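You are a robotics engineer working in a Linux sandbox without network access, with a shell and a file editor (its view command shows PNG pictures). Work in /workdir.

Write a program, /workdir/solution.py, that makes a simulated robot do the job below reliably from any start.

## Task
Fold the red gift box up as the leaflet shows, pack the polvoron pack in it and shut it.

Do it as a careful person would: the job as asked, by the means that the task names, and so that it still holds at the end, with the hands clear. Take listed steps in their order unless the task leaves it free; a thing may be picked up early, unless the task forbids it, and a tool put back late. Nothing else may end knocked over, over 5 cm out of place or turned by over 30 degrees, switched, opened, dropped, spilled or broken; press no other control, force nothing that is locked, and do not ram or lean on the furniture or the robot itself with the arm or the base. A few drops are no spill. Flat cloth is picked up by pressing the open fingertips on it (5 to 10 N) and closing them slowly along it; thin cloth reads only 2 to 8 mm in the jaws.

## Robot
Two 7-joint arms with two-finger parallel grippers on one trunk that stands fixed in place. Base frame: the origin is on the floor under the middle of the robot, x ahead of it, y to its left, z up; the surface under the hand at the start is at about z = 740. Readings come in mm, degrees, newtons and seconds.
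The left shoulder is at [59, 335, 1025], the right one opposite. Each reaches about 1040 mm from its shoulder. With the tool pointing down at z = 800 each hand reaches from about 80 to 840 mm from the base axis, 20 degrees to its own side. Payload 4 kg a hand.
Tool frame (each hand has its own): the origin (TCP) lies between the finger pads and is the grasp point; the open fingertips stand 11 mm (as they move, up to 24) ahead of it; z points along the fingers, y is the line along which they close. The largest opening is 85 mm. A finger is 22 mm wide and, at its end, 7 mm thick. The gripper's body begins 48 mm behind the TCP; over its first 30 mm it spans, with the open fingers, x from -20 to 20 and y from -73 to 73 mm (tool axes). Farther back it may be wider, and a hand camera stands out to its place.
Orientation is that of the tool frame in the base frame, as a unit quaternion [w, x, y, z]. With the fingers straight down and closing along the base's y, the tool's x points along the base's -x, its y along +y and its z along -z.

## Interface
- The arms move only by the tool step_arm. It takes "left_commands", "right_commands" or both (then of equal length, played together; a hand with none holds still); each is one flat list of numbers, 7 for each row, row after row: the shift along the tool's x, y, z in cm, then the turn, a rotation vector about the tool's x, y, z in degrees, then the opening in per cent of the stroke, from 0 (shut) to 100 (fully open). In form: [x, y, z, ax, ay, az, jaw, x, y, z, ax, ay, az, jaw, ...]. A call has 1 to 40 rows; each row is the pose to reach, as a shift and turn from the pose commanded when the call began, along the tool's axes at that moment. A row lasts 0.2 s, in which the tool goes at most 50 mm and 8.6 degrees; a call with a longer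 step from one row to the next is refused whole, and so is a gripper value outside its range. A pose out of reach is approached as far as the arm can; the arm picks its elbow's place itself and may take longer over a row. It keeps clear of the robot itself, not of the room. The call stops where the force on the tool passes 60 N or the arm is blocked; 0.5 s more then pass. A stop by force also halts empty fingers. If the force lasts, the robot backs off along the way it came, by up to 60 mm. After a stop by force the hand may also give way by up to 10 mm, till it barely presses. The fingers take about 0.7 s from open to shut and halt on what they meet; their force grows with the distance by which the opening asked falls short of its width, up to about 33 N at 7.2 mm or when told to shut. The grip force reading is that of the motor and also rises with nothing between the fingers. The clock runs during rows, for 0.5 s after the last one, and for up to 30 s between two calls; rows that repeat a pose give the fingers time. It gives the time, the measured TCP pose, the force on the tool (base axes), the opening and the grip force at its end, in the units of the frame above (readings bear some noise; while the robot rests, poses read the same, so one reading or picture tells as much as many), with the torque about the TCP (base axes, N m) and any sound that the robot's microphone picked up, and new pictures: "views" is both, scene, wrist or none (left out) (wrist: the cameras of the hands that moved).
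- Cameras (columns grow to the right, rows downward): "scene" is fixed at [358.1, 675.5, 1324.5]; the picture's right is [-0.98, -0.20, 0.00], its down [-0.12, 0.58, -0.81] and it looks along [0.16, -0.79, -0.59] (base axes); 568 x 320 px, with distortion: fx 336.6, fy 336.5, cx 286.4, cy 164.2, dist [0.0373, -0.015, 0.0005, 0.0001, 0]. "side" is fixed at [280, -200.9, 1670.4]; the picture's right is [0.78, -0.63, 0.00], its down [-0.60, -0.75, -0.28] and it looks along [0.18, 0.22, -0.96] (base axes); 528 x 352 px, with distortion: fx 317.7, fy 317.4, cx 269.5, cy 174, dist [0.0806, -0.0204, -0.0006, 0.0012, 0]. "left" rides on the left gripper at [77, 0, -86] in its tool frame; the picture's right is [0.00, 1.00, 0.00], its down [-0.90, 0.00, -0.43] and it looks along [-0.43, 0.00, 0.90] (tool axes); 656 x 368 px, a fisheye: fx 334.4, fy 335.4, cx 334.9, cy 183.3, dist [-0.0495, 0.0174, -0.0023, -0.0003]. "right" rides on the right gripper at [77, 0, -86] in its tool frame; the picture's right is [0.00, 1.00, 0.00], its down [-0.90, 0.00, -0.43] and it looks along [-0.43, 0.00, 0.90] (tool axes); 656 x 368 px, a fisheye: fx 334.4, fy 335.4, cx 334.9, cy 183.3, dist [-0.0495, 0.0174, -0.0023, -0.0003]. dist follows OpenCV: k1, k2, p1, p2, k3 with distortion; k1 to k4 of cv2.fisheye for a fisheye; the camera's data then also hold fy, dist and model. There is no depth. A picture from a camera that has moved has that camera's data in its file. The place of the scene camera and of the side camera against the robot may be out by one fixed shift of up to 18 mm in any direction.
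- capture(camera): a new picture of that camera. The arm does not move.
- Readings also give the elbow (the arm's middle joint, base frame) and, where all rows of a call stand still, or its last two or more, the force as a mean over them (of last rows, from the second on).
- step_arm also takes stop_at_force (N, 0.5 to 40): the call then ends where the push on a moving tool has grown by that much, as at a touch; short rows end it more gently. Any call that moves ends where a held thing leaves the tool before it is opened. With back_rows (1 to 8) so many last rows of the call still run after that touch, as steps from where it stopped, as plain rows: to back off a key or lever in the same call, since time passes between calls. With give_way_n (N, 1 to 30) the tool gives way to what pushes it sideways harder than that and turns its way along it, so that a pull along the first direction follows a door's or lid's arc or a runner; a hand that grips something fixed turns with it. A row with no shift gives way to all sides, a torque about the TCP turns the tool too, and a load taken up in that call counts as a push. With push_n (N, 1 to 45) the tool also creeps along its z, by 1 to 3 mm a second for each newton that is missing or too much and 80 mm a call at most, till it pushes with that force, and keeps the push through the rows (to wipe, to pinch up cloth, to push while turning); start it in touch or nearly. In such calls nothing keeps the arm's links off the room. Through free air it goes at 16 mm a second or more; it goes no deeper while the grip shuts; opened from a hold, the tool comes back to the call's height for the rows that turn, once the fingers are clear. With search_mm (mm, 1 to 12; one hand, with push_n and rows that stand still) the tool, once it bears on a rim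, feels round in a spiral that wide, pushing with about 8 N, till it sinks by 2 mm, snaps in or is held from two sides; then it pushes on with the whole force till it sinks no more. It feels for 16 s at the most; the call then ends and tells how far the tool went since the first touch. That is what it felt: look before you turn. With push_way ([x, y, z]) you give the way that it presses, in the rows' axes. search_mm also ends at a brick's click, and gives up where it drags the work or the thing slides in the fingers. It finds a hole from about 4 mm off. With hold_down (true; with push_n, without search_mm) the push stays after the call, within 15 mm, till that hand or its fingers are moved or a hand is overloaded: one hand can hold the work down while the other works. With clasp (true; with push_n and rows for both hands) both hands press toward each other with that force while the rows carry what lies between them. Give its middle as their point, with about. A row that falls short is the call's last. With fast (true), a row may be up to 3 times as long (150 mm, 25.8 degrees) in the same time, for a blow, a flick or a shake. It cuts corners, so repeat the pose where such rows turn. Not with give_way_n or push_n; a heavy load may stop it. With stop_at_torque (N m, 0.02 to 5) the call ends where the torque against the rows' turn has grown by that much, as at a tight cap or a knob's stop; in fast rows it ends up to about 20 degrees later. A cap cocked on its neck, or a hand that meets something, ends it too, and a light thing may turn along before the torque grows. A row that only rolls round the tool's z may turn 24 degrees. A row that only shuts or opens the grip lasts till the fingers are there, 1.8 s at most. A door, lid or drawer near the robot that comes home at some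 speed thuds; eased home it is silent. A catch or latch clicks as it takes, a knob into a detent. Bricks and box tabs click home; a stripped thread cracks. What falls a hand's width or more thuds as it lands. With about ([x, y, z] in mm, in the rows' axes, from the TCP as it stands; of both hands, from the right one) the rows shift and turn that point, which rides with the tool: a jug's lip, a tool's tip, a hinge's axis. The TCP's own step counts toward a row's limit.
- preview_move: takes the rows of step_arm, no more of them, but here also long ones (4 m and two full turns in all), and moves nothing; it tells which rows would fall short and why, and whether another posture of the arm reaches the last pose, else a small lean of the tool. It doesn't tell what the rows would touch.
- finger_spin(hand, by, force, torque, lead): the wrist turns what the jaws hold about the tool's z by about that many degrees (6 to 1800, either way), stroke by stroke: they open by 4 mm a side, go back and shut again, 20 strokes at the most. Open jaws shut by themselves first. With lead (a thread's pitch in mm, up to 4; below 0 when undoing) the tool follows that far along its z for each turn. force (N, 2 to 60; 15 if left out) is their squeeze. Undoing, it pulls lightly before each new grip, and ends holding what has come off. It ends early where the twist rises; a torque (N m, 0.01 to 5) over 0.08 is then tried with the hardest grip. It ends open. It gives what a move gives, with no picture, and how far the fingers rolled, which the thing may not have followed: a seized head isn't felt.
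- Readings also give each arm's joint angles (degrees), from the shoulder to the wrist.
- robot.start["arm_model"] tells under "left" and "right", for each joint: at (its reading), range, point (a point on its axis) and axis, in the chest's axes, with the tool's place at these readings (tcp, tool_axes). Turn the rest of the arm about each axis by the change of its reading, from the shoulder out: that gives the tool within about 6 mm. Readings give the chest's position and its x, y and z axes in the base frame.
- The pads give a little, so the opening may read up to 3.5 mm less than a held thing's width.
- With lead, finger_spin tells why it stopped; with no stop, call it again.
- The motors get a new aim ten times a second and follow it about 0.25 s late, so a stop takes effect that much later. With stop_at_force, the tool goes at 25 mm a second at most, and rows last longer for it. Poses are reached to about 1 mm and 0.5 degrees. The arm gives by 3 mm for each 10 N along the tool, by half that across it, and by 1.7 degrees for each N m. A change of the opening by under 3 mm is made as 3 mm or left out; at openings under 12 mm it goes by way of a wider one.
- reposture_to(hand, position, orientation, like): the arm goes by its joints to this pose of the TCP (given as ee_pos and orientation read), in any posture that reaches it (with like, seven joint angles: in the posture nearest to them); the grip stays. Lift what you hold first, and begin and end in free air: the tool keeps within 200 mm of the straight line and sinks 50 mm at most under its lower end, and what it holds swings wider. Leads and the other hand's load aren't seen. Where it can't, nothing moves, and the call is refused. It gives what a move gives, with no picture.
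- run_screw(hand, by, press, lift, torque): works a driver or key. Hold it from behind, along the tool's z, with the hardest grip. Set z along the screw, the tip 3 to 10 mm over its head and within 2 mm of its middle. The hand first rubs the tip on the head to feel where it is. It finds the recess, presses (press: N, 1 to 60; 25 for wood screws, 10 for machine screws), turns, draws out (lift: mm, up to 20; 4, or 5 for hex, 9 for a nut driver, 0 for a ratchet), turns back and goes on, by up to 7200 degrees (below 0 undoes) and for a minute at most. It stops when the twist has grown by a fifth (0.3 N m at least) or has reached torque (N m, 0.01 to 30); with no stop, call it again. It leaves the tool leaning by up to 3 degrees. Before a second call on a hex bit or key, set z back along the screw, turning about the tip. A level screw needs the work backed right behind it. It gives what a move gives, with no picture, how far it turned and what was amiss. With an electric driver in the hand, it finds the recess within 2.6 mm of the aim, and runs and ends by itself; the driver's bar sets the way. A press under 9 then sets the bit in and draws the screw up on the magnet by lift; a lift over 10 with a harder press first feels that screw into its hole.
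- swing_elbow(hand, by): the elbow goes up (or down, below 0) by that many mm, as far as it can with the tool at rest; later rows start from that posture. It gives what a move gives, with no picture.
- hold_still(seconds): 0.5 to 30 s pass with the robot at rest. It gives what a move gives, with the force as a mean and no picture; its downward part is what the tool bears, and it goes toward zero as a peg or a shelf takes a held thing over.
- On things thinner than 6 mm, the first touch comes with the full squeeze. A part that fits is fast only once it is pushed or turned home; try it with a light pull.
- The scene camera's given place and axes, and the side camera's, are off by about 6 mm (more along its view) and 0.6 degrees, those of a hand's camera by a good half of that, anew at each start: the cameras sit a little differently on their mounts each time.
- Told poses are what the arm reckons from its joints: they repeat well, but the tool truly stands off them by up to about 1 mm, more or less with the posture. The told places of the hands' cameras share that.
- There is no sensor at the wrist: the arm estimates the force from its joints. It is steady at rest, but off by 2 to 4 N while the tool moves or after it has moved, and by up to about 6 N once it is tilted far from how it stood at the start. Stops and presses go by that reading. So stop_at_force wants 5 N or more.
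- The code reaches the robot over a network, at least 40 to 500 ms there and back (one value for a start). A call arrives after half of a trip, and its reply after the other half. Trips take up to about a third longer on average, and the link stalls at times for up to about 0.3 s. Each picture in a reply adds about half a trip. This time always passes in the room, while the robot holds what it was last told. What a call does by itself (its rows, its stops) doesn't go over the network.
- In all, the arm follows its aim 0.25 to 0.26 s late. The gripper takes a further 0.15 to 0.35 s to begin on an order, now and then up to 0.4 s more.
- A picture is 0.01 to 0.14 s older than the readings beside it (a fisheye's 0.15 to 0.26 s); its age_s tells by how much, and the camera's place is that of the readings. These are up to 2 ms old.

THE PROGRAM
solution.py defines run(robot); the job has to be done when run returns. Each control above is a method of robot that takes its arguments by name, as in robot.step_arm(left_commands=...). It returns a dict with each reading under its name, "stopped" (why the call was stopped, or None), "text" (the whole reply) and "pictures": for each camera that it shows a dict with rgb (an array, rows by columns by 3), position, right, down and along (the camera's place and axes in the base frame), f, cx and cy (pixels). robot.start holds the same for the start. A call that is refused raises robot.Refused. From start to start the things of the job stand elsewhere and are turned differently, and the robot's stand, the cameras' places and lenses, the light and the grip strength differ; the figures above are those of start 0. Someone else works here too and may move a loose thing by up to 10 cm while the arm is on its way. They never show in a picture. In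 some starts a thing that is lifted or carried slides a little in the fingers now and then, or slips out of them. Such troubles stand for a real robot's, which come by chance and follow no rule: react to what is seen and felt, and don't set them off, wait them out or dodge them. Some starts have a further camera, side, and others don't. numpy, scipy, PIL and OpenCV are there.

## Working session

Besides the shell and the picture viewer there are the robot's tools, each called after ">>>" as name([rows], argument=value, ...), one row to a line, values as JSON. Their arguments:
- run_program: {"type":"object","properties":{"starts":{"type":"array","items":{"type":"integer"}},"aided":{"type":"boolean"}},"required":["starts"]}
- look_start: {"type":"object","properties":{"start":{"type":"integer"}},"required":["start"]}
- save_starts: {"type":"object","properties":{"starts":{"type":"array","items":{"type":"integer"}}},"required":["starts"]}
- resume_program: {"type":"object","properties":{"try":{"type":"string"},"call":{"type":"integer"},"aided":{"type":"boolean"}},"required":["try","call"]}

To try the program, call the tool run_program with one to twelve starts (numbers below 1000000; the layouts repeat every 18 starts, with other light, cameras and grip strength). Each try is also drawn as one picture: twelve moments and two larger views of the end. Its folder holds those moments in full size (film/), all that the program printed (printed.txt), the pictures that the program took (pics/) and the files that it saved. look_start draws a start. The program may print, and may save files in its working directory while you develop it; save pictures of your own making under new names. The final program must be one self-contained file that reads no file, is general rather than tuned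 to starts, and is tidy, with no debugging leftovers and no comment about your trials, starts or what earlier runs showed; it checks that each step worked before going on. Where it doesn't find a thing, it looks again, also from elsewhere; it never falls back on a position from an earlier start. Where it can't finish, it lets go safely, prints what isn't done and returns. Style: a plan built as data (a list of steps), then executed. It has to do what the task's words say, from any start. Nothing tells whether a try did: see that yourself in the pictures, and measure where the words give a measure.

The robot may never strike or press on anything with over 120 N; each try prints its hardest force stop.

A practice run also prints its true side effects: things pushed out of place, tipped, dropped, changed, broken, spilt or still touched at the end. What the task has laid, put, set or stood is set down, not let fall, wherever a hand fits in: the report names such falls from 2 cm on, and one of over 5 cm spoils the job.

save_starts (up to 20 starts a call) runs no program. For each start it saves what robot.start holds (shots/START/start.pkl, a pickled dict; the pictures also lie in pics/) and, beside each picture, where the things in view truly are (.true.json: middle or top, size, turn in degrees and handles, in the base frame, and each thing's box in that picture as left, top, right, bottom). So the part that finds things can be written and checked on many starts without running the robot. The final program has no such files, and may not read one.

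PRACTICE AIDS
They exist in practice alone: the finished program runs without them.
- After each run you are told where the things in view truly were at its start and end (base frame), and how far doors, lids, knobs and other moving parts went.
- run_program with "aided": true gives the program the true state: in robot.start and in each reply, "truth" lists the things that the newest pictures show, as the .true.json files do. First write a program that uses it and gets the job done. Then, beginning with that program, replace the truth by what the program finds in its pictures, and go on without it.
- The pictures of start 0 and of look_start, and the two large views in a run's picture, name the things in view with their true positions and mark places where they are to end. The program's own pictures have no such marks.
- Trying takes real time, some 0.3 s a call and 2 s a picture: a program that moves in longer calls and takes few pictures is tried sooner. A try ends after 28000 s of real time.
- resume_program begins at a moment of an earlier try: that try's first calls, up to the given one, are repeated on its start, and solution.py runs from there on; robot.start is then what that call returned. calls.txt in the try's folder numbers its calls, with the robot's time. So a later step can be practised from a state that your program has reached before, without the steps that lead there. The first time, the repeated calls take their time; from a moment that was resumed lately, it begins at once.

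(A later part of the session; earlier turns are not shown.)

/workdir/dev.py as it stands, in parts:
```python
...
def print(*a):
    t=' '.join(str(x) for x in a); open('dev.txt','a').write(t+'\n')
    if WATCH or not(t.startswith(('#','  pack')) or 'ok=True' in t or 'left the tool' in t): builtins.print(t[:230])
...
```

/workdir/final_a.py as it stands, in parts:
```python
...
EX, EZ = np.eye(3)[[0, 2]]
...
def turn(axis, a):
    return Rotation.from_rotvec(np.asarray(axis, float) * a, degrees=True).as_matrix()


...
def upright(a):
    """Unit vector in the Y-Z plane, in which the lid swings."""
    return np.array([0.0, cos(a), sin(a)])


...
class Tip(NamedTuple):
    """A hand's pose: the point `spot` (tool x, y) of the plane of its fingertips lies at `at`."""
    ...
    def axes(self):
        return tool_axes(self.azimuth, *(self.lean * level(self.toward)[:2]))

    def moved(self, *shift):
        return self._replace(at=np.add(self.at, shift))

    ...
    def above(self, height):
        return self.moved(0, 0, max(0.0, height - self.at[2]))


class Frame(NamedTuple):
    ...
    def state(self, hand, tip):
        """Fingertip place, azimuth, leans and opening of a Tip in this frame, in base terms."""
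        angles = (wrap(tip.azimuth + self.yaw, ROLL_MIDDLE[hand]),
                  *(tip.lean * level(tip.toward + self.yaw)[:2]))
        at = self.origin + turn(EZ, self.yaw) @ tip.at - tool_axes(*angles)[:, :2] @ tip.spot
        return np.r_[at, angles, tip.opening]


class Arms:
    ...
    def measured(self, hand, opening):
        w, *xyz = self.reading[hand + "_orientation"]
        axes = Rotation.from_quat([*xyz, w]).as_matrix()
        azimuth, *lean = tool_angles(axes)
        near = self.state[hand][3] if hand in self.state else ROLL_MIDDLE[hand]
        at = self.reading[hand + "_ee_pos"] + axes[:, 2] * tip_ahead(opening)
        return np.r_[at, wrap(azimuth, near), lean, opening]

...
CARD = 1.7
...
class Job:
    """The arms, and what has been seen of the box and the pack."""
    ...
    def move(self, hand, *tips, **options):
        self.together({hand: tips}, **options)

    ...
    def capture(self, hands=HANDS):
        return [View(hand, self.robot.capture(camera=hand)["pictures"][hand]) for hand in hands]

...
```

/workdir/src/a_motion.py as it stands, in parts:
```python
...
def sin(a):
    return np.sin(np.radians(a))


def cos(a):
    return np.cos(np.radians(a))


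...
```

```bash
cd /workdir && sed -n 100,135p runs/059_start43/calls.txt | tr '\n' ';'; echo; sed -n 100,122p runs/053_start25/calls.txt | tr '\n' ';'; echo; grep -h "passed its limit" runs/0[45]*/moves.txt | sed 's/ j\[[^]]*\]//g' | cut -c1-220
```

```text
100 194.2 s step_arm;101 197.0 s step_arm;102 198.5 s step_arm;103 199.8 s step_arm;104 200.9 s step_arm;105 203.1 s step_arm;106 205.0 s step_arm;107 206.0 s step_arm;108 206.2 s capture;109 206.4 s capture;110 209.2 s step_arm;111 212.5 s reposture_to;112 215.2 s step_arm;113 216.4 s step_arm;114 218.0 s step_arm;115 220.1 s step_arm;116 221.3 s step_arm;117 223.4 s step_arm;118 225.2 s step_arm;119 227.3 s step_arm;120 228.2 s step_arm;121 230.6 s step_arm;122 232.5 s step_arm;123 233.5 s step_arm;124 233.7 s capture;125 233.9 s capture;126 236.3 s step_arm;127 239.0 s step_arm;128 240.3 s step_arm;129 241.9 s step_arm;130 246.3 s step_arm;131 248.6 s step_arm;132 250.6 s step_arm;133 253.5 s step_arm;134 254.7 s step_arm;135 256.0 s step_arm;
100 203.0 s step_arm;101 205.4 s step_arm;102 207.3 s step_arm;103 208.5 s step_arm;104 209.0 s capture;105 209.4 s capture;106 212.0 s step_arm;107 216.1 s reposture_to;108 218.9 s step_arm;109 220.3 s step_arm;110 222.1 s step_arm;111 226.7 s step_arm;112 229.1 s step_arm;113 231.2 s step_arm;114 234.2 s step_arm;115 235.6 s step_arm;116 236.7 s step_arm;117 239.1 s step_arm;118 241.1 s step_arm;119 242.2 s step_arm;120 242.6 s capture;121 243.0 s capture;122 247.1 s reposture_to;
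276 t570 lock_end:1070 L[-86.1  -0.9   1.9] F[1 2 2] w22.8 g2 stopped in row 4 (left hand): the force on the tool passed its limit at 60 N (the readings are from after the stop); the commanded pose is now the measured on
316 t619 approach:621 R[-48.1 -41.5 152.6] F[2 0 1] w26.4 g0 stopped in row 11 (left hand): the force on the tool passed its limit at 76 N (the readings are from after the stop) (hand on the other arm); the commanded pos
326 t637 approach:621 R[-47.7 -39.  153. ] F[ 4 -1 -1] w26.4 g0 stopped in row 11 (left hand): the force on the tool passed its limit at 73 N (the readings are from after the stop) (hand on the other arm); the commanded 
336 t654 approach:621 R[-50.5 -41.  150.8] F[1 0 1] w26.4 g0 stopped in row 12 (left hand): the force on the tool passed its limit at 78 N (the readings are from after the stop) (hand on the other arm); the commanded pos
246 t521 lock_end:1094 R[86.7  0.1 14.3] F[ 0  0 -2] w6.3 g22 stopped in row 4 (left hand): the force on the tool passed its limit at 60 N (the readings are from after the stop); the commanded pose is now the measured on
318 t679 approach:621 R[-48.5 -40.3 154.3] F[ 1 -2  2] w26.4 g0 stopped in row 11 (left hand): the force on the tool passed its limit at 76 N (the readings are from after the stop) (hand on the other arm); the commanded 
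328 t698 approach:621 R[-47.2 -39.4 152.9] F[-1  1  2] w25.6 g0 stopped in row 11 (left hand): the force on the tool passed its limit at 69 N (the readings are from after the stop) (hand on the other arm); the commanded 
354 t814 approach:621 R[-49.2 -40.5 152.2] F[ 2 -6  0] w25.9 g0 stopped in row 12 (left hand): the force on the tool passed its limit at 80 N (the readings are from after the stop) (hand on the other arm); the commanded 
294 t680 lock_end:1121 L[-86.7   0.4  14.6] F[-1  0  0] w6.5 g24 stopped in row 4 (right hand): the force on the tool passed its limit at 60 N (the readings are from after the stop); the commanded pose is now the measure
279 t607 lock_end:1124 R[88.4  1.2  6.1] F[ 0 -1 -1] w6.3 g15 stopped in row 8 (left hand): the force on the tool passed its limit at 60 N (the readings are from after the stop); the commanded pose is now the measured on
```

```bash
cd /workdir && cat > solution.py <<'EOF'
def run(robot):
    print(robot.start['text'])
    for cam in ('side','scene','right'):
        try: r=robot.capture(camera=cam)
        except Exception as e: print(e); continue
        for t in r.get('truth') or []:
            if t['name']=='red gift box' or 'front' in t['name']: print(cam,t['name'],t['centre'],t.get('yaw'),t.get('now'))
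EOF
```

```text
(no output)
```

>>> resume_program(try="059_start43", call=114, aided=true)

```text
start 43: the program ran to its end; ended at 219 s after 3 calls; force stops 0; side effects: gift box is still touched; picture: runs/060_start43/film.png
truly, at the start (base frame, mm): red gift box middle [441.0, 203.0, 741.0], turned -9.0 degrees; polvoron pack middle [436.0, -136.0, 753.0], turned -90.0 degrees; red gift box inside top [442.0, 207.0, 742.0], turned -9.0 degrees; red gift box tuck flap middle [474.0, 426.0, 741.0], turned to -0.0 degrees (shut 90.0, open 0.0); red gift box front wall middle [430.0, 127.0, 741.0], turned to 0.0 degrees (shut 90.0, open 0.0); red gift box lid middle [464.0, 354.0, 741.0], turned to -0.0 degrees (shut 90.0, open 0.0); red gift box right front ear middle [539.0, 112.0, 741.0], turned to -0.0 degrees (shut 90.0, open 0.0); red gift box left lid wing middle [363.0, 371.0, 741.0], turned to 0.0 degrees (shut 90.0, open 0.0); red gift box right lid wing middle [564.0, 341.0, 741.0], turned to 0.0 degrees (shut 90.0, open 0.0); red gift box back wall middle [452.0, 279.0, 741.0], turned to -0.0 degrees (shut 90.0, open 0.0); red gift box left front ear middle [321.0, 145.0, 741.0], turned to -0.0 degrees (shut 90.0, open 0.0); red gift box left back ear middle [343.0, 294.0, 741.0], turned to 0.0 degrees (shut 90.0, open 0.0); red gift box right back ear middle [561.0, 261.0, 741.0], turned to 0.0 degrees (shut 90.0, open 0.0); red gift box right outer wall middle [557.0, 186.0, 741.0], turned to -0.0 degrees (shut 90.0, open 0.0); red gift box right wall top middle [585.0, 182.0, 741.0], turned to -0.0 degrees (shut 90.0, open 0.0); red gift box right inner wall middle [612.0, 177.0, 741.0], turned to -0.0 degrees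 (shut 90.0, open 0.0)
truly, at the end (base frame, mm): red gift box middle [403.0, 25.0, 741.0], turned -1.0 degrees; polvoron pack middle [450.0, -270.0, 753.0], turned -179.0 degrees; red gift box inside top [403.0, 29.0, 742.0], turned -1.0 degrees; red gift box front wall middle [402.0, -50.0, 750.0], turned to 21.3 degrees (shut 90.0, open 0.0); red gift box back wall middle [404.0, 102.0, 741.0], turned to 0.0 degrees (shut 90.0, open 0.0); red gift box left outer wall middle [286.0, 26.0, 741.0], turned to 0.0 degrees (shut 90.0, open 0.0); red gift box left front ear middle [291.0, -47.0, 750.0], turned to 0.0 degrees (shut 90.0, open 0.0); red gift box left back ear middle [293.0, 102.0, 741.0], turned to 0.2 degrees (shut 90.0, open 0.0); red gift box left wall top middle [257.0, 27.0, 741.0], turned to 0.1 degrees (shut 90.0, open 0.0); red gift box right outer wall middle [520.0, 24.0, 741.0], turned to 0.1 degrees (shut 90.0, open 0.0); red gift box left inner wall middle [230.0, 27.0, 741.0], turned to 0.0 degrees (shut 90.0, open 0.0); red gift box lid middle [404.0, 178.0, 741.0], turned to -0.0 degrees (shut 90.0, open 0.0); red gift box right front ear middle [512.0, -50.0, 750.0], turned to 0.0 degrees (shut 90.0, open 0.0); red gift box right back ear middle [514.0, 99.0, 741.0], turned to 0.1 degrees (shut 90.0, open 0.0); red gift box right wall top middle [548.0, 23.0, 741.0], turned to 0.5 degrees (shut 90.0, open 0.0); red gift box left lid wing middle [303.0, 181.0, 741.0], turned to 0.3 degrees (shut 90.0, open 0.0)
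truly, parts that move: red gift box tuck flap turns from 90 (shut) to 0 (open) degrees: -0 at the start, -0 to 43.5 on the way, 17.7 at the end; red gift box front wall turns from 90 (shut) to 0 (open) degrees: 0 at the start, -0.1 to 50.3 on the way, 21.3 at the end; red gift box lid turns from 90 (shut) to 0 (open) degrees: -0 at the start, -0 to 0.1 on the way, -0 at the end; red gift box right front ear turns from 90 (shut) to 0 (open) degrees: -0 at the start, -0 to 0.1 on the way, 0 at the end; red gift box left lid wing turns from 90 (shut) to 0 (open) degrees: 0 at the start, 0 to 0.3 on the way, 0.3 at the end; red gift box right lid wing turns from 90 (shut) to 0 (open) degrees: 0 at the start, 0 to 0.2 on the way, 0.2 at the end; red gift box back wall turns from 90 (shut) to 0 (open) degrees: -0 at the start, -0 to -0 on the way, 0 at the end; red gift box left front ear turns from 90 (shut) to 0 (open) degrees: -0 at the start, -0 to -0 on the way, 0 at the end
clock: 218.0
left_ee_pos: [378.3, 26.9, 756.4]
left_orientation: [-0.213, -0.67, 0.679, -0.212]
left_contact_force: [-3.2, 4.4, 22.7]
left_moment: [-0.01, 0.16, 0.15]
left_width: 85.6
left_grasp_force: 0.4
left_joint angles: [-7.6, 55.2, -41.2, 125.4, 15.1, -3.1, 59.7]
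left_elbow: [399.0, 382.0, 1268.9]
right_ee_pos: [375.7, -112.8, 786.1]
right_orientation: [-0.422, 0.907, -0.004, 0.004]
right_contact_force: [1.4, -1.1, -0.2]
right_moment: [0.2, 0.08, 0.15]
right_width: 0.0
right_grasp_force: 22.6
right_joint angles: [-41.5, 69.1, -55.4, 130.4, 16.7, 3.8, -7.9]
right_elbow: [346.9, -596.0, 1180.1]
left joints allow a turn about the tool's z of: [180.0, -340.0]
chest position: [-0.2, 0.1, 1024.7]
chest axes: [[1.0, 0.0, 0.0003], [0.0, 1.0, 0.0], [-0.0003, 0.0, 1.0]]
side red gift box [403.0, 25.0, 741.0] -1.0 None
side red gift box front wall [402.0, -50.0, 750.0] None 21.3
side red gift box left front ear [291.0, -47.0, 750.0] None 0.0
side red gift box right front ear [512.0, -50.0, 750.0] None 0.0
scene red gift box [403.0, 25.0, 741.0] -1.0 None
scene red gift box front wall [402.0, -50.0, 750.0] None 21.3
scene red gift box left front ear [291.0, -47.0, 750.0] None 0.0
scene red gift box right front ear [512.0, -50.0, 750.0] None 0.0
right red gift box [403.0, 25.0, 741.0] -1.0 None
right red gift box front wall [402.0, -50.0, 750.0] None 21.3
right red gift box left front ear [291.0, -47.0, 750.0] None 0.0
right red gift box right front ear [512.0, -50.0, 750.0] None 0.0
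```

>>> resume_program(try="059_start43", call=115, aided=true)

```text
start 43: the program ran to its end; ended at 221 s after 3 calls; force stops 1, the hardest at 60 N; side effects: gift box is still touched; picture: runs/061_start43/film.png
truly, at the start (base frame, mm): red gift box middle [441.0, 203.0, 741.0], turned -9.0 degrees; polvoron pack middle [436.0, -136.0, 753.0], turned -90.0 degrees; red gift box inside top [442.0, 207.0, 742.0], turned -9.0 degrees; red gift box tuck flap middle [474.0, 426.0, 741.0], turned to -0.0 degrees (shut 90.0, open 0.0); red gift box front wall middle [430.0, 127.0, 741.0], turned to 0.0 degrees (shut 90.0, open 0.0); red gift box lid middle [464.0, 354.0, 741.0], turned to -0.0 degrees (shut 90.0, open 0.0); red gift box right front ear middle [539.0, 112.0, 741.0], turned to -0.0 degrees (shut 90.0, open 0.0); red gift box left lid wing middle [363.0, 371.0, 741.0], turned to 0.0 degrees (shut 90.0, open 0.0); red gift box right lid wing middle [564.0, 341.0, 741.0], turned to 0.0 degrees (shut 90.0, open 0.0); red gift box back wall middle [452.0, 279.0, 741.0], turned to -0.0 degrees (shut 90.0, open 0.0); red gift box left front ear middle [321.0, 145.0, 741.0], turned to -0.0 degrees (shut 90.0, open 0.0); red gift box left back ear middle [343.0, 294.0, 741.0], turned to 0.0 degrees (shut 90.0, open 0.0); red gift box right back ear middle [561.0, 261.0, 741.0], turned to 0.0 degrees (shut 90.0, open 0.0); red gift box right outer wall middle [557.0, 186.0, 741.0], turned to -0.0 degrees (shut 90.0, open 0.0); red gift box right wall top middle [585.0, 182.0, 741.0], turned to -0.0 degrees (shut 90.0, open 0.0); red gift box right inner wall middle [612.0, 177.0, 741.0], turned to -0.0 degrees (shut 90.0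, open 0.0)
truly, at the end (base frame, mm): red gift box middle [403.0, 28.0, 741.0], turned 0.0 degrees; polvoron pack middle [450.0, -270.0, 753.0], turned -179.0 degrees; red gift box inside top [403.0, 32.0, 742.0], turned 0.0 degrees; red gift box front wall middle [403.0, -47.0, 751.0], turned to 21.8 degrees (shut 90.0, open 0.0); red gift box back wall middle [403.0, 105.0, 741.0], turned to 0.0 degrees (shut 90.0, open 0.0); red gift box left outer wall middle [286.0, 28.0, 741.0], turned to 0.0 degrees (shut 90.0, open 0.0); red gift box left front ear middle [292.0, -46.0, 750.0], turned to 0.0 degrees (shut 90.0, open 0.0); red gift box left back ear middle [293.0, 103.0, 741.0], turned to 0.2 degrees (shut 90.0, open 0.0); red gift box left wall top middle [258.0, 28.0, 741.0], turned to 0.1 degrees (shut 90.0, open 0.0); red gift box right outer wall middle [520.0, 28.0, 741.0], turned to 0.3 degrees (shut 90.0, open 0.0); red gift box right front ear middle [513.0, -46.0, 750.0], turned to 0.0 degrees (shut 90.0, open 0.0); red gift box left inner wall middle [230.0, 28.0, 741.0], turned to 0.0 degrees (shut 90.0, open 0.0); red gift box right back ear middle [513.0, 103.0, 741.0], turned to 0.3 degrees (shut 90.0, open 0.0); red gift box lid middle [403.0, 181.0, 741.0], turned to -0.1 degrees (shut 90.0, open 0.0); red gift box right wall top middle [548.0, 28.0, 741.0], turned to 0.4 degrees (shut 90.0, open 0.0); red gift box left lid wing middle [302.0, 182.0, 741.0], turned to 0.3 degrees (shut 90.0, open 0.0)
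truly, parts that move: red gift box tuck flap turns from 90 (shut) to 0 (open) degrees: -0 at the start, -0 to -0 on the way, -0 at the end; red gift box front wall turns from 90 (shut) to 0 (open) degrees: 0 at the start, 0 to 21.8 on the way, 21.8 at the end; red gift box lid turns from 90 (shut) to 0 (open) degrees: -0 at the start, -0.1 to -0 on the way, -0.1 at the end; red gift box right front ear turns from 90 (shut) to 0 (open) degrees: -0 at the start, -0 to -0 on the way, 0 at the end; red gift box left lid wing turns from 90 (shut) to 0 (open) degrees: 0 at the start, 0 to 0.3 on the way, 0.3 at the end; red gift box right lid wing turns from 90 (shut) to 0 (open) degrees: 0 at the start, 0 to 0 on the way, 0 at the end; red gift box back wall turns from 90 (shut) to 0 (open) degrees: -0 at the start, -0 to -0 on the way, 0 at the end; red gift box left front ear turns from 90 (shut) to 0 (open) degrees: -0 at the start, -0 to -0 on the way, 0 at the end
clock: 220.1
left_ee_pos: [379.1, 26.9, 757.1]
left_orientation: [-0.212, -0.671, 0.678, -0.212]
left_contact_force: [-1.2, 2.9, 1.1]
left_moment: [-0.37, -0.08, 0.12]
left_width: 85.2
left_grasp_force: 0.0
left_joint angles: [-7.5, 55.0, -41.2, 125.3, 15.0, -3.0, 59.5]
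left_elbow: [398.0, 382.0, 1269.9]
right_ee_pos: [376.2, -92.5, 764.8]
right_orientation: [-0.423, 0.906, -0.004, 0.004]
right_contact_force: [1.9, -0.8, 0.1]
right_moment: [0.17, 0.36, 0.26]
right_width: 0.0
right_grasp_force: 22.6
right_joint angles: [-36.7, 71.8, -52.5, 129.9, 16.8, -0.9, -7.5]
right_elbow: [373.9, -574.0, 1161.1]
right joints allow a turn about the tool's z of: [270.0, -250.0]
chest position: [0.1, 0.2, 1024.7]
chest axes: [[1.0, 0.0001, 0.0], [-0.0001, 1.0, 0.0], [0.0, 0.0, 1.0]]
stops so far: 1, the hardest at 60 N
stopped in row 8 (left hand): the force on the tool passed its limit at 60 N (the readings are from after the stop); the commanded pose is now the measured one
side red gift box [403.0, 28.0, 741.0] 0.0 None
side red gift box front wall [403.0, -47.0, 751.0] None 21.8
side red gift box left front ear [292.0, -46.0, 750.0] None 0.0
side red gift box right front ear [513.0, -46.0, 750.0] None 0.0
scene red gift box [403.0, 28.0, 741.0] 0.0 None
scene red gift box front wall [403.0, -47.0, 751.0] None 21.8
scene red gift box left front ear [292.0, -46.0, 750.0] None 0.0
scene red gift box right front ear [513.0, -46.0, 750.0] None 0.0
right red gift box [403.0, 28.0, 741.0] 0.0 None
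right red gift box front wall [403.0, -47.0, 751.0] None 21.8
right red gift box left front ear [292.0, -46.0, 750.0] None 0.0
right red gift box right front ear [513.0, -46.0, 750.0] None 0.0
```

```bash
cd /workdir && cp final_a.py solution.py
```

```text
(no output)
```

```bash
cd /workdir && cat > shift.py <<'EOF'
import glob,pickle,sys,re
import numpy as np
# box shift (box frame, truth) over each step
for d in sorted(glob.glob('runs/'+sys.argv[1])):
    L=[pickle.load(open(f,'rb')) for f in sorted(glob.glob(d+'/look*.pkl'))]
    out=d[-7:]
    for a,b in zip(L,L[1:]):
        o=b['outcomes']
        if not o or 'x' not in a['truth'] or 'x' not in b['truth']: continue
        k=list(o[0])[0]; A,B=a['truth'],b['truth']; c,s=np.cos(np.radians(A['yaw'])),np.sin(np.radians(A['yaw']))
        dx,dy=B['x']-A['x'],B['y']-A['y']
        n=''.join(w[0] for w in k.split()).upper() if ' ' in k else k[:2]
        out+=f" {n}{o[0][k]:.0f}>{B.get(k,-99):.0f}:{c*dx+s*dy:.0f},{-s*dx+c*dy:.0f},{B['yaw']-A['yaw']:.0f}"
    print(out)
EOF
python3 shift.py '053*'
```

```text
start18 tu18>18:0,-1,0 fr18>16:-0,1,0 fr86>85:-0,3,0 ba85>84:-1,-6,0 RI18>17:-3,-1,0 LI18>8:4,1,1 RFE88>85:0,0,0 LFE88>85:0,0,0 RO90>90:1,2,0 LO90>90:1,1,0 RW91>90:-1,0,0 LW91>90:1,-0,0 li89>91:0,0,1 li89>92:0,0,0
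start19 tu18>18:-0,-1,0 fr18>17:0,2,0 fr86>85:0,4,0 ba85>83:-1,-4,-1 RI18>3:-3,0,0 LI18>14:4,-0,0 RFE88>86:0,0,0 LFE88>84:0,0,0 RO90>90:0,1,0 LO90>90:-2,0,0 RW91>90:1,3,0 LW91>90:0,0,0 li89>91:-3,0,-1 li89>91:-0,0,0
start20 tu18>17:0,-2,-1 fr18>17:-0,1,0 fr86>85:-0,3,0 ba85>83:0,-6,0 RI18>7:-3,-1,0 LI18>4:4,1,1 RFE88>86:0,0,0 LFE88>85:0,0,0 RO90>90:2,-1,-1 LO90>90:0,2,0 RW91>90:-1,2,0 LW91>90:0,1,0 li89>91:-0,-1,-1 li89>91:0,0,0
start21 tu18>17:0,-1,0 fr18>17:-0,1,0 fr86>86:-0,3,1 ba85>84:-1,-6,-1 RI18>5:-2,-1,0 LI18>18:4,-0,1 RFE88>86:0,1,0 LFE88>86:0,0,0 RO90>90:0,1,0 RO90>90:0,0,0 RO90>90:0,1,0
start22 tu18>17:0,-1,0 fr18>17:-0,2,0 fr86>85:-0,4,1 ba85>83:-1,-6,-1 RI18>19:-3,0,0 LI18>17:3,-0,1 RFE88>86:0,0,0 LFE88>84:0,0,0 RO90>90:-1,1,0 LO90>90:1,2,0 RW91>90:0,2,0 LW91>91:0,1,0 li89>91:-0,-1,0 li89>91:0,0,0
start23 tu18>17:0,-1,0 fr18>16:0,2,0 fr86>85:0,4,0 ba85>83:-1,-6,-1 RI18>4:-5,-1,0 LI18>14:4,1,1 RFE88>84:0,0,0 LFE88>84:0,0,0 RO90>90:-1,2,0 LO90>90:0,2,0 RW91>90:-1,2,0 LW91>89:1,2,0 li89>90:-2,2,-1 li89>91:0,0,0
start24 tu18>17:0,-1,0 fr18>17:-0,1,0 fr86>85:-0,4,0 ba85>83:-2,-7,0 RI18>5:-5,-1,0 LI18>17:4,1,1 RFE88>86:0,0,0 LFE88>86:-1,0,0 RO90>90:-1,0,0 LO90>90:-1,1,0 RW91>90:1,1,1 LW91>90:0,0,-1 li89>91:-2,1,0 li89>91:0,0,0
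start25 tu18>18:0,-2,0 fr18>17:0,1,0 fr86>86:0,3,0 ba85>83:0,-7,-1 RI18>5:-3,0,0 LI18>19:4,1,1 RFE88>86:0,0,0 LFE88>87:0,0,0 RO90>90:0,0,0 LO90>90:2,1,0 RW91>91:0,1,1 LW91>91:1,-1,0 li89>91:-0,-1,0 li89>91:0,0,0
start26 tu18>18:-1,-1,0 fr18>17:-0,2,0 fr86>86:1,4,0 ba85>83:-1,-6,0 RI18>18:-3,-1,0 LI18>17:5,1,1 RFE88>86:0,0,0 LFE88>86:0,0,0 RO90>90:1,-0,0 LO90>90:-1,2,-1 RW91>90:-2,2,0 LW91>91:0,0,0 li89>91:-2,1,0 li89>91:0,0,0
start27 tu18>18:0,-1,0 fr18>17:-0,2,0 fr86>87:1,4,0 ba85>84:0,-4,0 RI18>8:-3,0,0 LI18>15:3,-0,1 RFE88>88:0,0,0 LFE88>88:0,1,0 RO90>90:0,0,0 LO90>90:0,2,0 RW91>92:0,2,0 LW91>92:0,0,1 li89>91:-1,-9,1 li89>91:0,0,0
start28 tu18>18:0,-1,0 fr18>17:0,1,0 fr86>85:0,3,0 ba85>83:1,-7,-1 RI18>13:-3,-1,0 LI18>15:6,-0,1 RFE88>86:0,1,0 LFE88>84:-1,0,0 RO90>90:2,1,0 LO90>90:1,3,0 RW91>90:-1,1,1 LW91>90:0,0,0 li89>91:-1,1,0 li89>92:0,0,0
start35 tu18>18:0,-2,0 fr18>22:-0,1,0 fr86>86:1,4,1 ba85>83:-1,-7,-1 RI18>18:-2,-1,0 LI18>18:5,-0,1 RFE88>87:0,0,0 LFE88>87:0,0,0 RO90>90:-1,1,-1 LO90>90:-1,2,1 RW91>91:0,0,0 LW91>92:0,0,0 li89>91:-1,-1,1 li89>92:0,0,0
```

```bash
cd /workdir && cat > drift.py <<'EOF'
import glob,pickle,sys
import numpy as np
for d in sorted(glob.glob('runs/'+sys.argv[1])):
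    out=d[-7:]
    for f in sorted(glob.glob(d+'/look*.pkl')):
        T=pickle.load(open(f,'rb'))['truth']
        if 'pack' in T and 'x' in T and abs(T['pack'][1]-T['y'])<50:
            c,s=np.cos(np.radians(T['yaw'])),np.sin(np.radians(T['yaw'])); dx,dy=T['pack'][0]-T['x'],T['pack'][1]-T['y']
            out+=f" | {c*dx+s*dy:3.0f},{-s*dx+c*dy:3.0f},{(T['pack'][3]-T['yaw']+90)%180-90:3.0f}"
    print(out)
EOF
python3 drift.py '053*'; python3 drift.py '050*'; python3 drift.py '048*'
```

```text
start18 |   2, -3, -1 |   3, -1, -1 |   4, -5,  0 |   4,-10,  3 |   4,-10,  3
start19 |  -1, -2, -1 |  -1, -3, -1 |  -1, -5, -1 |   0, -8,  0 |   0, -8,  0
start20 |   3, -1,  0 |   3, -1,  0 |   3, -3,  0 |   3, -6,  2 |   3, -6,  2
start21
start22 |  -1, -3,  0 |  -1, -3,  0 |  -1, -4,  0 |  -2, -3,  0 |  -2, -3,  0
start23 |  -0, -1,  0 |  -1, -1,  0 |  -1, -3,  1 |  -0, -5,  2 |  -0, -5,  2
start24 |  -2, -3, -1 |  -2, -3, -2 |  -2, -2, -1 |  -1, -3, -1 |  -1, -3, -1
start25 |   3, -3,  0 |   3, -2,  0 |   4, -7,  1 |   6,-13,  4 |   6,-13,  4
start26 |  -0, -1,  0 |   1, -1,  0 |  -0, -1,  0 |   1, -1,  0 |   1, -1,  0
start27 |   1, -3,  0 |  -0, -3,  0 |   3, -8,  2 |   2,-13,  2 |   2,-13,  2
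start28 |   3, -2,  0 |   3, -1,  0 |   4, -5,  0 |   4,-11,  2 |   4,-11,  2
start35 |   1, -4,  0 |  -0, -2,  0 |   2, -7,  0 |   2,-10,  1 |   2,-10,  1
start10 |   2, -3,  1 |   2, -1,  0 |   5, -6,  3 |   6,-12,  5 |   6,-12,  5
start11 |   1, -2,  0 |   1, -2,  1 |   3, -7,  3 |   2, -6,  2 |   2, -6,  2
start12 |   1, -3, -1 |   1, -2,  0 |   2, -2, -1 |   2, -3, -1 |   2, -3, -1
start13 |  -0, -2,  0 |  -0, -2,  0 |   2, -7,  1 |   1, -7,  1 |   1, -7,  1
start15 |   2, -2, -1 |   1, -1,  0 |   2, -4,  1 |   2, -7,  2 |   2, -7,  2
start16 |   2, -3,  1 |   1, -2,  1 |   1, -2,  0 |   1, -2,  1 |   1, -2,  1
start17 |   1,  1, -2 |   1,  1, -2 |   1, -4, -5 |   1,  1, -5 |   4, -0, -7 |   3, -1, -5 |   3, -1, -5
_start9
start14 |   6, -4, -5 |   6, -4, -5 |   6, -4, -5 |   6, -4, -5
_start3 |   5, -5, -5 |   5, -4, -6 |   6, -6, -5 |   5, -8, -4
_start4 |   4, -3, -3 |   5, -3, -2 |   5, -2, -3 |   4, -3, -2
_start6 |   7, -4, -4 |   7, -4, -4 |   7, -4, -4 |   7, -4, -4 |   6, -2, -4 |   6, -2, -4 |   8, -7, -4 |   8,-12, -2
_start7 |   4, -4, -4 |   3, -3, -4 |   4, -7, -3 |   5, -9, -3
_start8 |   5, -5, -5 |   5, -3, -4 |   5, -3, -5 |   5, -3, -5 |   6, -3, -4
```

```bash
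cd /workdir && cat > ptrace.py <<'EOF'
import pickle,sys,glob,numpy as np
d=sorted(glob.glob('runs/'+sys.argv[1]+'*'))[-1]
for n,line,T,r,k in pickle.load(open(d+'/trace.pkl','rb')):
    if 'pack' in T and 'x' in T:
        c,s=np.cos(np.radians(T['yaw'])),np.sin(np.radians(T['yaw'])); dx,dy=T['pack'][0]-T['x'],T['pack'][1]-T['y']
        print(n,line,f"pack {c*dx+s*dy:3.0f},{-s*dx+c*dy:3.0f},{(T['pack'][3]-T['yaw']+90)%180-90:3.0f} z{T['pack'][2]} tilt{T['pack'][4]} abs {T['pack'][0]},{T['pack'][1]} box {T['x']},{T['y']},{T['yaw']} tilt {T['tilt']} lid {T.get('lid')}")
    else: print(n,line,'-',T.get('x'),T.get('y'),T.get('tilt'))
EOF
python3 ptrace.py 058
```

```text
313 1155 pack  -0, -3,  0 z755.0 tilt0 abs 409.0,128.0 box 412.0,128.0,-89.0 tilt 0 lid -28.8
315 1156 pack  -0, -3,  0 z755.0 tilt0 abs 409.0,128.0 box 412.0,128.0,-89.0 tilt 0 lid -29.8
335 1155 pack  -0, -3, -1 z755.0 tilt0 abs 411.0,128.0 box 414.0,128.0,-88.0 tilt 0 lid -19.7
337 1156 pack   3, -7,  2 z755.0 tilt0 abs 406.0,125.0 box 413.0,128.0,-88.0 tilt 0 lid -11.6
356 1155 pack   2, -7,  2 z755.0 tilt0 abs 407.0,126.0 box 414.0,128.0,-88.0 tilt 0 lid -18.9
358 1156 pack   3,-10,  1 z755.0 tilt0 abs 404.0,125.0 box 414.0,128.0,-88.0 tilt 0 lid -11.6
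360 1201 pack   3,-10,  1 z755.0 tilt0 abs 406.0,123.0 box 416.0,126.0,-89.0 tilt 0 lid 50.5
362 1202 pack   3, -9,  1 z755.0 tilt0 abs 407.0,123.0 box 416.0,126.0,-89.0 tilt 0 lid 50.6
364 1203 pack   3, -9,  1 z755.0 tilt0 abs 407.0,123.0 box 416.0,126.0,-89.0 tilt 0 lid 50.6
366 1204 pack   3, -9,  1 z755.0 tilt0 abs 410.0,126.0 box 419.0,129.0,-89.0 tilt 0 lid 49.5
368 1205 pack   3,-10,  1 z755.0 tilt0 abs 405.0,124.0 box 415.0,127.0,-88.0 tilt 0 lid 46.4
370 1205 pack   3,-10,  1 z755.0 tilt0 abs 405.0,124.0 box 415.0,127.0,-88.0 tilt 0 lid 46.1
372 1207 pack   3,-10,  1 z755.0 tilt0 abs 405.0,124.0 box 415.0,127.0,-88.0 tilt 0 lid 45.6
374 1208 pack   2,-10,  1 z755.0 tilt0 abs 408.0,124.0 box 418.0,127.0,-87.0 tilt 0 lid 46.4
391 1155 pack   3,-12,  1 z755.0 tilt0 abs 417.0,127.0 box 428.0,132.0,-81.0 tilt 0 lid 25.2
393 1156 pack   4,-10,  3 z755.0 tilt0 abs 423.0,132.0 box 432.0,137.0,-81.0 tilt 0 lid 27.4
395 1201 pack   4,-10,  2 z755.0 tilt0 abs 423.0,131.0 box 432.0,136.0,-81.0 tilt 0 lid 51.4
397 1202 pack   4,-10,  2 z755.0 tilt0 abs 423.0,131.0 box 432.0,136.0,-81.0 tilt 0 lid 51.9
399 1203 pack   4,-10,  2 z755.0 tilt0 abs 423.0,131.0 box 432.0,136.0,-81.0 tilt 0 lid 51.3
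401 1204 pack   4, -9,  2 z755.0 tilt0 abs 423.0,132.0 box 431.0,137.0,-81.0 tilt 0 lid 47.5
403 1205 pack   5, -9,  3 z755.0 tilt0 abs 420.0,130.0 box 428.0,136.0,-80.0 tilt 0 lid 46.5
405 1205 pack   5, -9,  3 z755.0 tilt0 abs 420.0,130.0 box 428.0,136.0,-80.0 tilt 0 lid 46.3
407 1207 pack   4,-10,  3 z755.0 tilt0 abs 419.0,130.0 box 428.0,136.0,-80.0 tilt 0 lid 45.8
409 1208 pack   5, -9,  3 z755.0 tilt0 abs 420.0,130.0 box 428.0,136.0,-80.0 tilt 0 lid 45.8
411 1211 pack   4,-10,  2 z755.0 tilt0 abs 419.0,130.0 box 428.0,136.0,-80.0 tilt 0 lid 61.6
413 1212 pack   4,-10,  2 z755.0 tilt0 abs 419.0,130.0 box 428.0,136.0,-80.0 tilt 0 lid 67.8
415 1213 pack   3,-10,  2 z755.0 tilt0 abs 418.0,130.0 box 427.0,135.0,-80.0 tilt 0 lid 68.0
417 1214 pack   3,-10,  2 z755.0 tilt0 abs 418.0,130.0 box 427.0,135.0,-80.0 tilt 0 lid 82.5
419 1216 pack   4,-10,  2 z755.0 tilt0 abs 418.0,130.0 box 427.0,136.0,-80.0 tilt 0 lid 82.8
421 1217 pack   4,-10,  2 z755.0 tilt0 abs 418.0,130.0 box 427.0,136.0,-80.0 tilt 0 lid 91.1
423 1218 pack   4,-10,  2 z755.0 tilt0 abs 418.0,130.0 box 427.0,136.0,-80.0 tilt 0 lid 91.1
```

```bash
cd /workdir && grep -h "take_lid" runs/053_start2[2-5]/moves.txt | cut -c1-150; cat dry2.py | head -90; python3 - <<'EOF'
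import pickle
s=pickle.load(open('shots/0/start.pkl','rb'))
for h in ('left','right'):
    m=s['arm_model'][h]
    print(h,[j['range'] for j in (m['joints'] if isinstance(m,dict) and 'joints' in m else m)])
EOF
```

```text
312 t651 take_lid:1149 L[ 22.1  89.1 126.4] F[ 0  1 -1] w55.8 g0 j[ -1  54 -29  65  -1  84  64]  
313 t653 take_lid:1150 L[ 21.9  89.2 125.8] F[ 0 -1 -2] w2.0 g15 j[ -1  54 -29  65  -1  85  64]  
332 t693 take_lid:1149 R[-21.6  65.5 134. ] F[-1  1  2] w55.4 g0 j[ 25  56 -38  58  14  69  37]  
333 t695 take_lid:1150 R[-21.7  65.4 134.3] F[-2 -1  1] w2.0 g16 j[ 25  56 -38  57  14  70  38]  
351 t730 take_lid:1149 R[-22.   65.5 134. ] F[ 1 -1  0] w55.4 g0 j[ 22  58 -47  58  22  70  33]  
352 t732 take_lid:1150 R[-22.   65.  133.9] F[ 1 -1 -1] w2.0 g16 j[ 22  58 -47  57  22  71  33]  
323 t639 take_lid:1149 L[ 21.9  92.6 123.7] F[ 0 -2  2] w55.1 g0 j[  0  58 -29  61  -1  89  64]  
324 t641 take_lid:1150 L[ 22.3  93.1 123.6] F[-1 -3  2] w2.0 g31 j[  0  58 -29  60  -1  90  64]  
343 t681 take_lid:1149 R[-21.7  65.  133.7] F[0 0 2] w55.4 g0 j[ 25  56 -39  57  15  69  37]  
344 t683 take_lid:1150 R[-22.4  65.5 134.4] F[-1  1  3] w2.0 g31 j[ 25  56 -39  56  15  70  37]  
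362 t717 take_lid:1149 R[-21.7  64.8 133.7] F[ 1  0 -2] w55.1 g0 j[ 22  58 -46  57  22  70  34]  
363 t720 take_lid:1150 R[-21.6  65.2 134.3] F[ 0  0 -1] w2.0 g30 j[ 22  58 -46  56  21  71  34]  
324 t660 take_lid:1149 L[ 21.9  87.  127.4] F[2 0 2] w55.4 g0 j[ -2  52 -30  69   0  81  64]  
325 t662 take_lid:1150 L[ 22.3  86.4 127.3] F[ 2 -2  2] w2.0 g15 j[ -2  52 -30  68  -1  82  64]  
344 t701 take_lid:1149 R[-22.2  65.3 134. ] F[-2  2  0] w55.8 g0 j[ 25  57 -39  57  15  70  38]  
345 t703 take_lid:1150 R[-22.2  64.9 133.9] F[-2  0 -1] w2.0 g15 j[ 25  56 -39  56  15  70  38]  
363 t736 take_lid:1149 R[-21.6  64.8 134.2] F[0 1 2] w55.0 g0 j[ 23  58 -46  57  22  71  34]  
364 t738 take_lid:1150 R[-22.6  65.5 133.8] F[-1 -1  1] w2.0 g15 j[ 23  58 -46  56  22  71  34]  
310 t709 take_lid:1149 L[ 21.4  92.8 124.1] F[3 0 0] w55.6 g0 j[ -1  56 -30  64  -1  86  62]  
311 t711 take_lid:1150 L[ 21.8  92.8 123.9] F[ 1 -2  0] w2.0 g35 j[ -1  56 -30  62  -1  87  62]  
330 t756 take_lid:1149 R[-21.6  64.8 134.5] F[-2 -1  2] w55.6 g0 j[ 23  57 -43  59  18  70  37]  
331 t758 take_lid:1150 R[-22.1  65.1 133.6] F[-2 -1  1] w2.0 g36 j[ 23  56 -43  58  18  70  37]  
349 t794 take_lid:1149 R[-22.1  65.  133.5] F[-4  3  3] w55.3 g0 j[ 22  58 -47  59  22  70  35]  
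350 t797 take_lid:1150 R[-21.9  65.4 133.6] F[-2  1  1] w2.0 g36 j[ 22  58 -47  58  22  71  36]  
# kinematic dry run of the plan with perfect sight; reports reach problems
import pickle,sys,glob,json
for f in sorted(glob.glob('/workdir/src/*.py')): exec(compile(open(f).read(),f,'exec'))
def dry(n,verbose):
    st=pickle.load(open(f'/workdir/shots/{n}/start.pkl','rb')); warn={}
    T={t['name']:t for c in('side','scene') for t in json.load(open(f'/workdir/shots/{n}/pics/000_{c}.true.json'))['things']}
    class F:
        Refused=KeyError
        def __init__(s): s.start=dict(st); s.d=dict(st); s.n=0
        def rep(s,stopped=None): s.n+=1; return {**s.d,'text':'heard: click','stopped':stopped}
        def reposture_to(s,hand,position,orientation,like): s.d[hand+'_ee_pos']=position; s.d[hand+'_orientation']=orientation; return s.rep()
        def step_arm(s,**k):
            fr=sys._getframe(1); names=[]
            while fr: 
                if 'e_steps' in fr.f_code.co_filename: names.append(f'{fr.f_code.co_name}:{fr.f_lineno}')
                fr=fr.f_back
            feel='feel_table' in ''.join(names) and 'stop_at_force' in k
            for h in HANDS:
                c=k.get(h+'_commands')
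                if not c: continue
                c=np.array(c).reshape(-1,7); assert len(c)<=40
                if feel: c=c[:12]; 
                q=s.d[h+'_orientation']; R=Rotation.from_quat([*q[1:],q[0]]); p=np.zeros(3); r=Rotation.identity()
                for x in c:
                    r2=Rotation.from_rotvec(x[3:6],degrees=True); d=(r.inv()*r2).as_rotvec(degrees=True)
                    assert np.linalg.norm(x[:3]-p)<=5.0001,('shift',h,x,names); assert np.linalg.norm(d)<=8.6 or (np.hypot(d[0],d[1])<.01 and abs(d[2])<=24),('turn',h,d,names)
                    p=x[:3]; r=r2
                    P=np.array(s.d[h+'_ee_pos'])+R.apply(p*10); z=(R*r).apply([0,0,1.]); W=P-309.5*z; S=np.array(SHOULDERS[h]); D=np.linalg.norm(W-S); u=(W-S)/D
                    a=(420**2-314**2+D*D)/(2*D); up=EZ-u*u[2]; up/=np.linalg.norm(up); E=S+u*a+up*np.sqrt(max(0,420**2-a*a)); j6=np.degrees(np.arccos(np.clip((W-E)@z/314,-1,1)))
                    if D<265 or D>700 or j6>108: warn[(tuple(names),h)]=f"   {names} {h} D {D:.0f} j6 {j6:.0f} W {W.round()}"
                s.d[h+'_ee_pos']=list(np.array(s.d[h+'_ee_pos'])+R.apply(p*10)); q=(R*r).as_quat(); s.d[h+'_orientation']=[q[3],*q[:3]]; s.d[h+'_grasp_force']=30; s.d[h+'_width']=max(c[-1,6]*.85,1.5)+(3 if abs(c[-1,6]*.85-49)<.1 else 0)
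            s.d['clock']+=.2*len(k.get('left_commands') or k['right_commands'])/7+.8
            return s.rep('touch' if feel else None)
    b,p=T['red gift box'],T['polvoron pack']; first=[1]
    def locate(job,views,outcomes=(),reach=None):
        if reach: job.known.update(x=b['centre'][0],y=b['centre'][1],yaw=b['yaw'])
        if outcomes: job.known.update(outcomes[0])
        return True
    def spot(job,views,centre,reach):
        job.pack=job.frame(*p['centre'][:2],p['yaw']) if reach[1]>300 else job.frame(*centre,(job.pack.yaw if job.pack else 0 if centre[1]<-200 else -90)); return True
    Job.locate=locate; Job.spot_pack=spot; Job.capture=lambda *a:[]
    globals()['fit']=lambda v,g,s:Fit(g,1.,1.)
    f=F(); run(f); print(n,b['centre'][:2],b['yaw'],'calls',f.n,round(f.d['clock']),'s')
    for k,w in warn.items():
        if k not in seen or 'slide_blank' in w or 'park' in w: print(w)
        seen.add(k)
seen=set()
for n in (sys.argv[1:] or range(18)): dry(n,1)Traceback (most recent call last):
  File "<stdin>", line 5, in <module>
TypeError: string indices must be integers, not 'str'
```

```bash
cd /workdir && cp final_a.py solution.py && cat >> solution.py <<'EOF'

def run(robot):
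    np.set_printoptions(suppress=True,precision=1)
    job=Job(robot); job.arms.state['right'][6]=0
    st=job.arms.measured('right',0); yaw=st[3]
    o=st[:3]-turn(EZ,yaw)@np.array([-25,-120,30.5]); print(o,yaw)
    job.known.update(x=o[0],y=o[1],yaw=yaw)
    def sweep(angle,r=42):
        tip = Tip((0, 0, 0), 0, np.interp(angle, (60, 140), (50, 35)), -90)
        x, y, _ = tip.axes.T
        push = upright(90 - angle)
        at = (-25, -51, CARD / 2) + upright(180 - angle) * r - push * (7 * abs(y @ push) + CARD / 2)
        return tip._replace(at=at).above(1 + 7 * abs(y[2]))
    under = Tip((-25, -99, 6.5), 0, 50, -90)
    for t in [under.moved(0,-16,0),under.moved(0,-8,0),under,*map(sweep,range(20,141,10))]:
        job.move('right',t,step=10); r=job.arms.reading
        T={t['name']:t for t in robot.capture(camera='side')['truth']}
        b=T.get('red gift box',{}); print(np.array(t.at),'L',r['left_contact_force'],'R',r['right_contact_force'],b.get('centre'),b.get('yaw'),T.get('red gift box front wall',{}).get('now'))
EOF
```

```text
(no output)
```

>>> resume_program(try="059_start43", call=114, aided=true)

```text
start 43: the program ran to its end; ended at 238 s after 32 calls; force stops 0; side effects: gift box is still touched; gift box front is still touched; picture: runs/062_start43/film.png
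truly, at the start (base frame, mm): red gift box middle [441.0, 203.0, 741.0], turned -9.0 degrees; polvoron pack middle [436.0, -136.0, 753.0], turned -90.0 degrees; red gift box inside top [442.0, 207.0, 742.0], turned -9.0 degrees; red gift box tuck flap middle [474.0, 426.0, 741.0], turned to -0.0 degrees (shut 90.0, open 0.0); red gift box front wall middle [430.0, 127.0, 741.0], turned to 0.0 degrees (shut 90.0, open 0.0); red gift box lid middle [464.0, 354.0, 741.0], turned to -0.0 degrees (shut 90.0, open 0.0); red gift box right front ear middle [539.0, 112.0, 741.0], turned to -0.0 degrees (shut 90.0, open 0.0); red gift box left lid wing middle [363.0, 371.0, 741.0], turned to 0.0 degrees (shut 90.0, open 0.0); red gift box right lid wing middle [564.0, 341.0, 741.0], turned to 0.0 degrees (shut 90.0, open 0.0); red gift box back wall middle [452.0, 279.0, 741.0], turned to -0.0 degrees (shut 90.0, open 0.0); red gift box left front ear middle [321.0, 145.0, 741.0], turned to -0.0 degrees (shut 90.0, open 0.0); red gift box left back ear middle [343.0, 294.0, 741.0], turned to 0.0 degrees (shut 90.0, open 0.0); red gift box right back ear middle [561.0, 261.0, 741.0], turned to 0.0 degrees (shut 90.0, open 0.0); red gift box right outer wall middle [557.0, 186.0, 741.0], turned to -0.0 degrees (shut 90.0, open 0.0); red gift box right wall top middle [585.0, 182.0, 741.0], turned to -0.0 degrees (shut 90.0, open 0.0); red gift box right inner wall middle [612.0, 177.0, 741.0], turned to -0.0 degrees (shut 90.0, open 0.0)
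truly, at the end (base frame, mm): red gift box middle [403.0, 26.0, 741.0], turned 0.0 degrees; polvoron pack middle [450.0, -270.0, 753.0], turned -179.0 degrees; red gift box inside top [403.0, 30.0, 742.0], turned 0.0 degrees; red gift box front wall middle [403.0, -6.0, 758.0], turned to 137.3 degrees (shut 90.0, open 0.0); red gift box back wall middle [404.0, 103.0, 741.0], turned to 0.0 degrees (shut 90.0, open 0.0); red gift box left front ear middle [292.0, -6.0, 758.0], turned to -0.3 degrees (shut 90.0, open 0.0); red gift box left outer wall middle [286.0, 27.0, 741.0], turned to 0.0 degrees (shut 90.0, open 0.0); red gift box left back ear middle [293.0, 102.0, 741.0], turned to 0.2 degrees (shut 90.0, open 0.0); red gift box left wall top middle [258.0, 27.0, 741.0], turned to 0.1 degrees (shut 90.0, open 0.0); red gift box right front ear middle [513.0, -8.0, 758.0], turned to -0.3 degrees (shut 90.0, open 0.0); red gift box right outer wall middle [520.0, 25.0, 741.0], turned to 0.1 degrees (shut 90.0, open 0.0); red gift box left inner wall middle [230.0, 27.0, 741.0], turned to 0.0 degrees (shut 90.0, open 0.0); red gift box lid middle [404.0, 179.0, 741.0], turned to -0.0 degrees (shut 90.0, open 0.0); red gift box right back ear middle [514.0, 100.0, 741.0], turned to 0.2 degrees (shut 90.0, open 0.0); red gift box right wall top middle [548.0, 25.0, 741.0], turned to 0.4 degrees (shut 90.0, open 0.0); red gift box left lid wing middle [303.0, 181.0, 741.0], turned to 0.3 degrees (shut 90.0, open 0.0)
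truly, parts that move: red gift box tuck flap turns from 90 (shut) to 0 (open) degrees: -0 at the start, -0 to -0 on the way, -0 at the end; red gift box front wall turns from 90 (shut) to 0 (open) degrees: 0 at the start, 0 to 137.3 on the way, 137.3 at the end; red gift box lid turns from 90 (shut) to 0 (open) degrees: -0 at the start, -0 to -0 on the way, -0 at the end; red gift box right front ear turns from 90 (shut) to 0 (open) degrees: -0 at the start, -0.3 to -0 on the way, -0.3 at the end; red gift box left lid wing turns from 90 (shut) to 0 (open) degrees: 0 at the start, 0 to 0.3 on the way, 0.3 at the end; red gift box right lid wing turns from 90 (shut) to 0 (open) degrees: 0 at the start, 0 to 0 on the way, 0 at the end; red gift box back wall turns from 90 (shut) to 0 (open) degrees: -0 at the start, -0 to -0 on the way, 0 at the end; red gift box left front ear turns from 90 (shut) to 0 (open) degrees: -0 at the start, -0.3 to -0 on the way, -0.3 at the end
[402.   25.5 740. ] -0.5053619233686675
[ -25.  -115.     6.5] L [-3.2, 4.4, 22.5] R [1.4, -0.6, -1.3] [403.0, 25.0, 741.0] -1.0 21.3
[ -25.  -107.     6.5] L [-3.3, 4.2, 22.3] R [1.6, -0.5, -0.7] [403.0, 25.0, 741.0] -1.0 21.3
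[-25.  -99.    6.5] L [-2.7, 4.3, 21.9] R [0.4, -6.3, 1.9] [403.0, 25.0, 741.0] -1.0 21.8
[-25.  -93.    8.2] L [-2.5, 5.5, 22.3] R [0.0, -16.1, 6.0] [403.0, 26.0, 741.0] 0.0 25.4
[-25.  -91.2  15.1] L [-2.6, 5.5, 21.9] R [0.4, -12.1, 6.8] [403.0, 26.0, 741.0] 0.0 34.7
[-25.  -88.2  21.8] L [-2.4, 5.5, 22.1] R [1.1, -7.6, 4.8] [403.0, 26.0, 741.0] 0.0 42.4
[-25.  -83.9  28. ] L [-2.5, 5.4, 22.2] R [0.5, -3.4, 0.8] [403.0, 26.0, 741.0] 0.0 51.3
[-25.  -78.4  33.5] L [-2.5, 5.5, 22.2] R [1.4, -2.8, -0.3] [403.0, 26.0, 741.0] 0.0 58.6
[-25.  -72.   37.9] L [-2.5, 5.4, 22.2] R [2.0, -2.8, -0.5] [403.0, 26.0, 741.0] 0.0 66.6
[-25.  -64.7  41.1] L [-2.5, 5.5, 22.2] R [2.7, -3.8, -0.7] [403.0, 26.0, 741.0] 0.0 76.2
[-25.  -56.9  42.9] L [-2.4, 5.1, 22.0] R [1.1, -2.8, -1.1] [403.0, 26.0, 741.0] 0.0 86.7
[-25.  -48.7  43.1] L [-2.5, 5.0, 22.1] R [2.3, -2.0, -1.2] [403.0, 26.0, 741.0] 0.0 96.8
[-25.  -40.7  41.8] L [-2.4, 5.3, 22.0] R [1.0, -3.0, -1.3] [403.0, 26.0, 741.0] 0.0 106.8
[-25.  -32.9  38.9] L [-2.4, 5.4, 22.0] R [1.0, -2.3, -1.4] [403.0, 26.0, 741.0] 0.0 117.0
[-25.  -25.9  34.6] L [-2.2, 5.4, 22.0] R [2.0, -2.3, -0.1] [403.0, 26.0, 741.0] 0.0 127.9
[-25.  -19.8  29. ] L [-1.7, 5.5, 22.0] R [1.3, -4.7, 1.4] [403.0, 26.0, 741.0] 0.0 137.3
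```

```bash
cd /workdir && cp solution.py x_front.py && cp final_a.py solution.py
```

```text
(no output)
```

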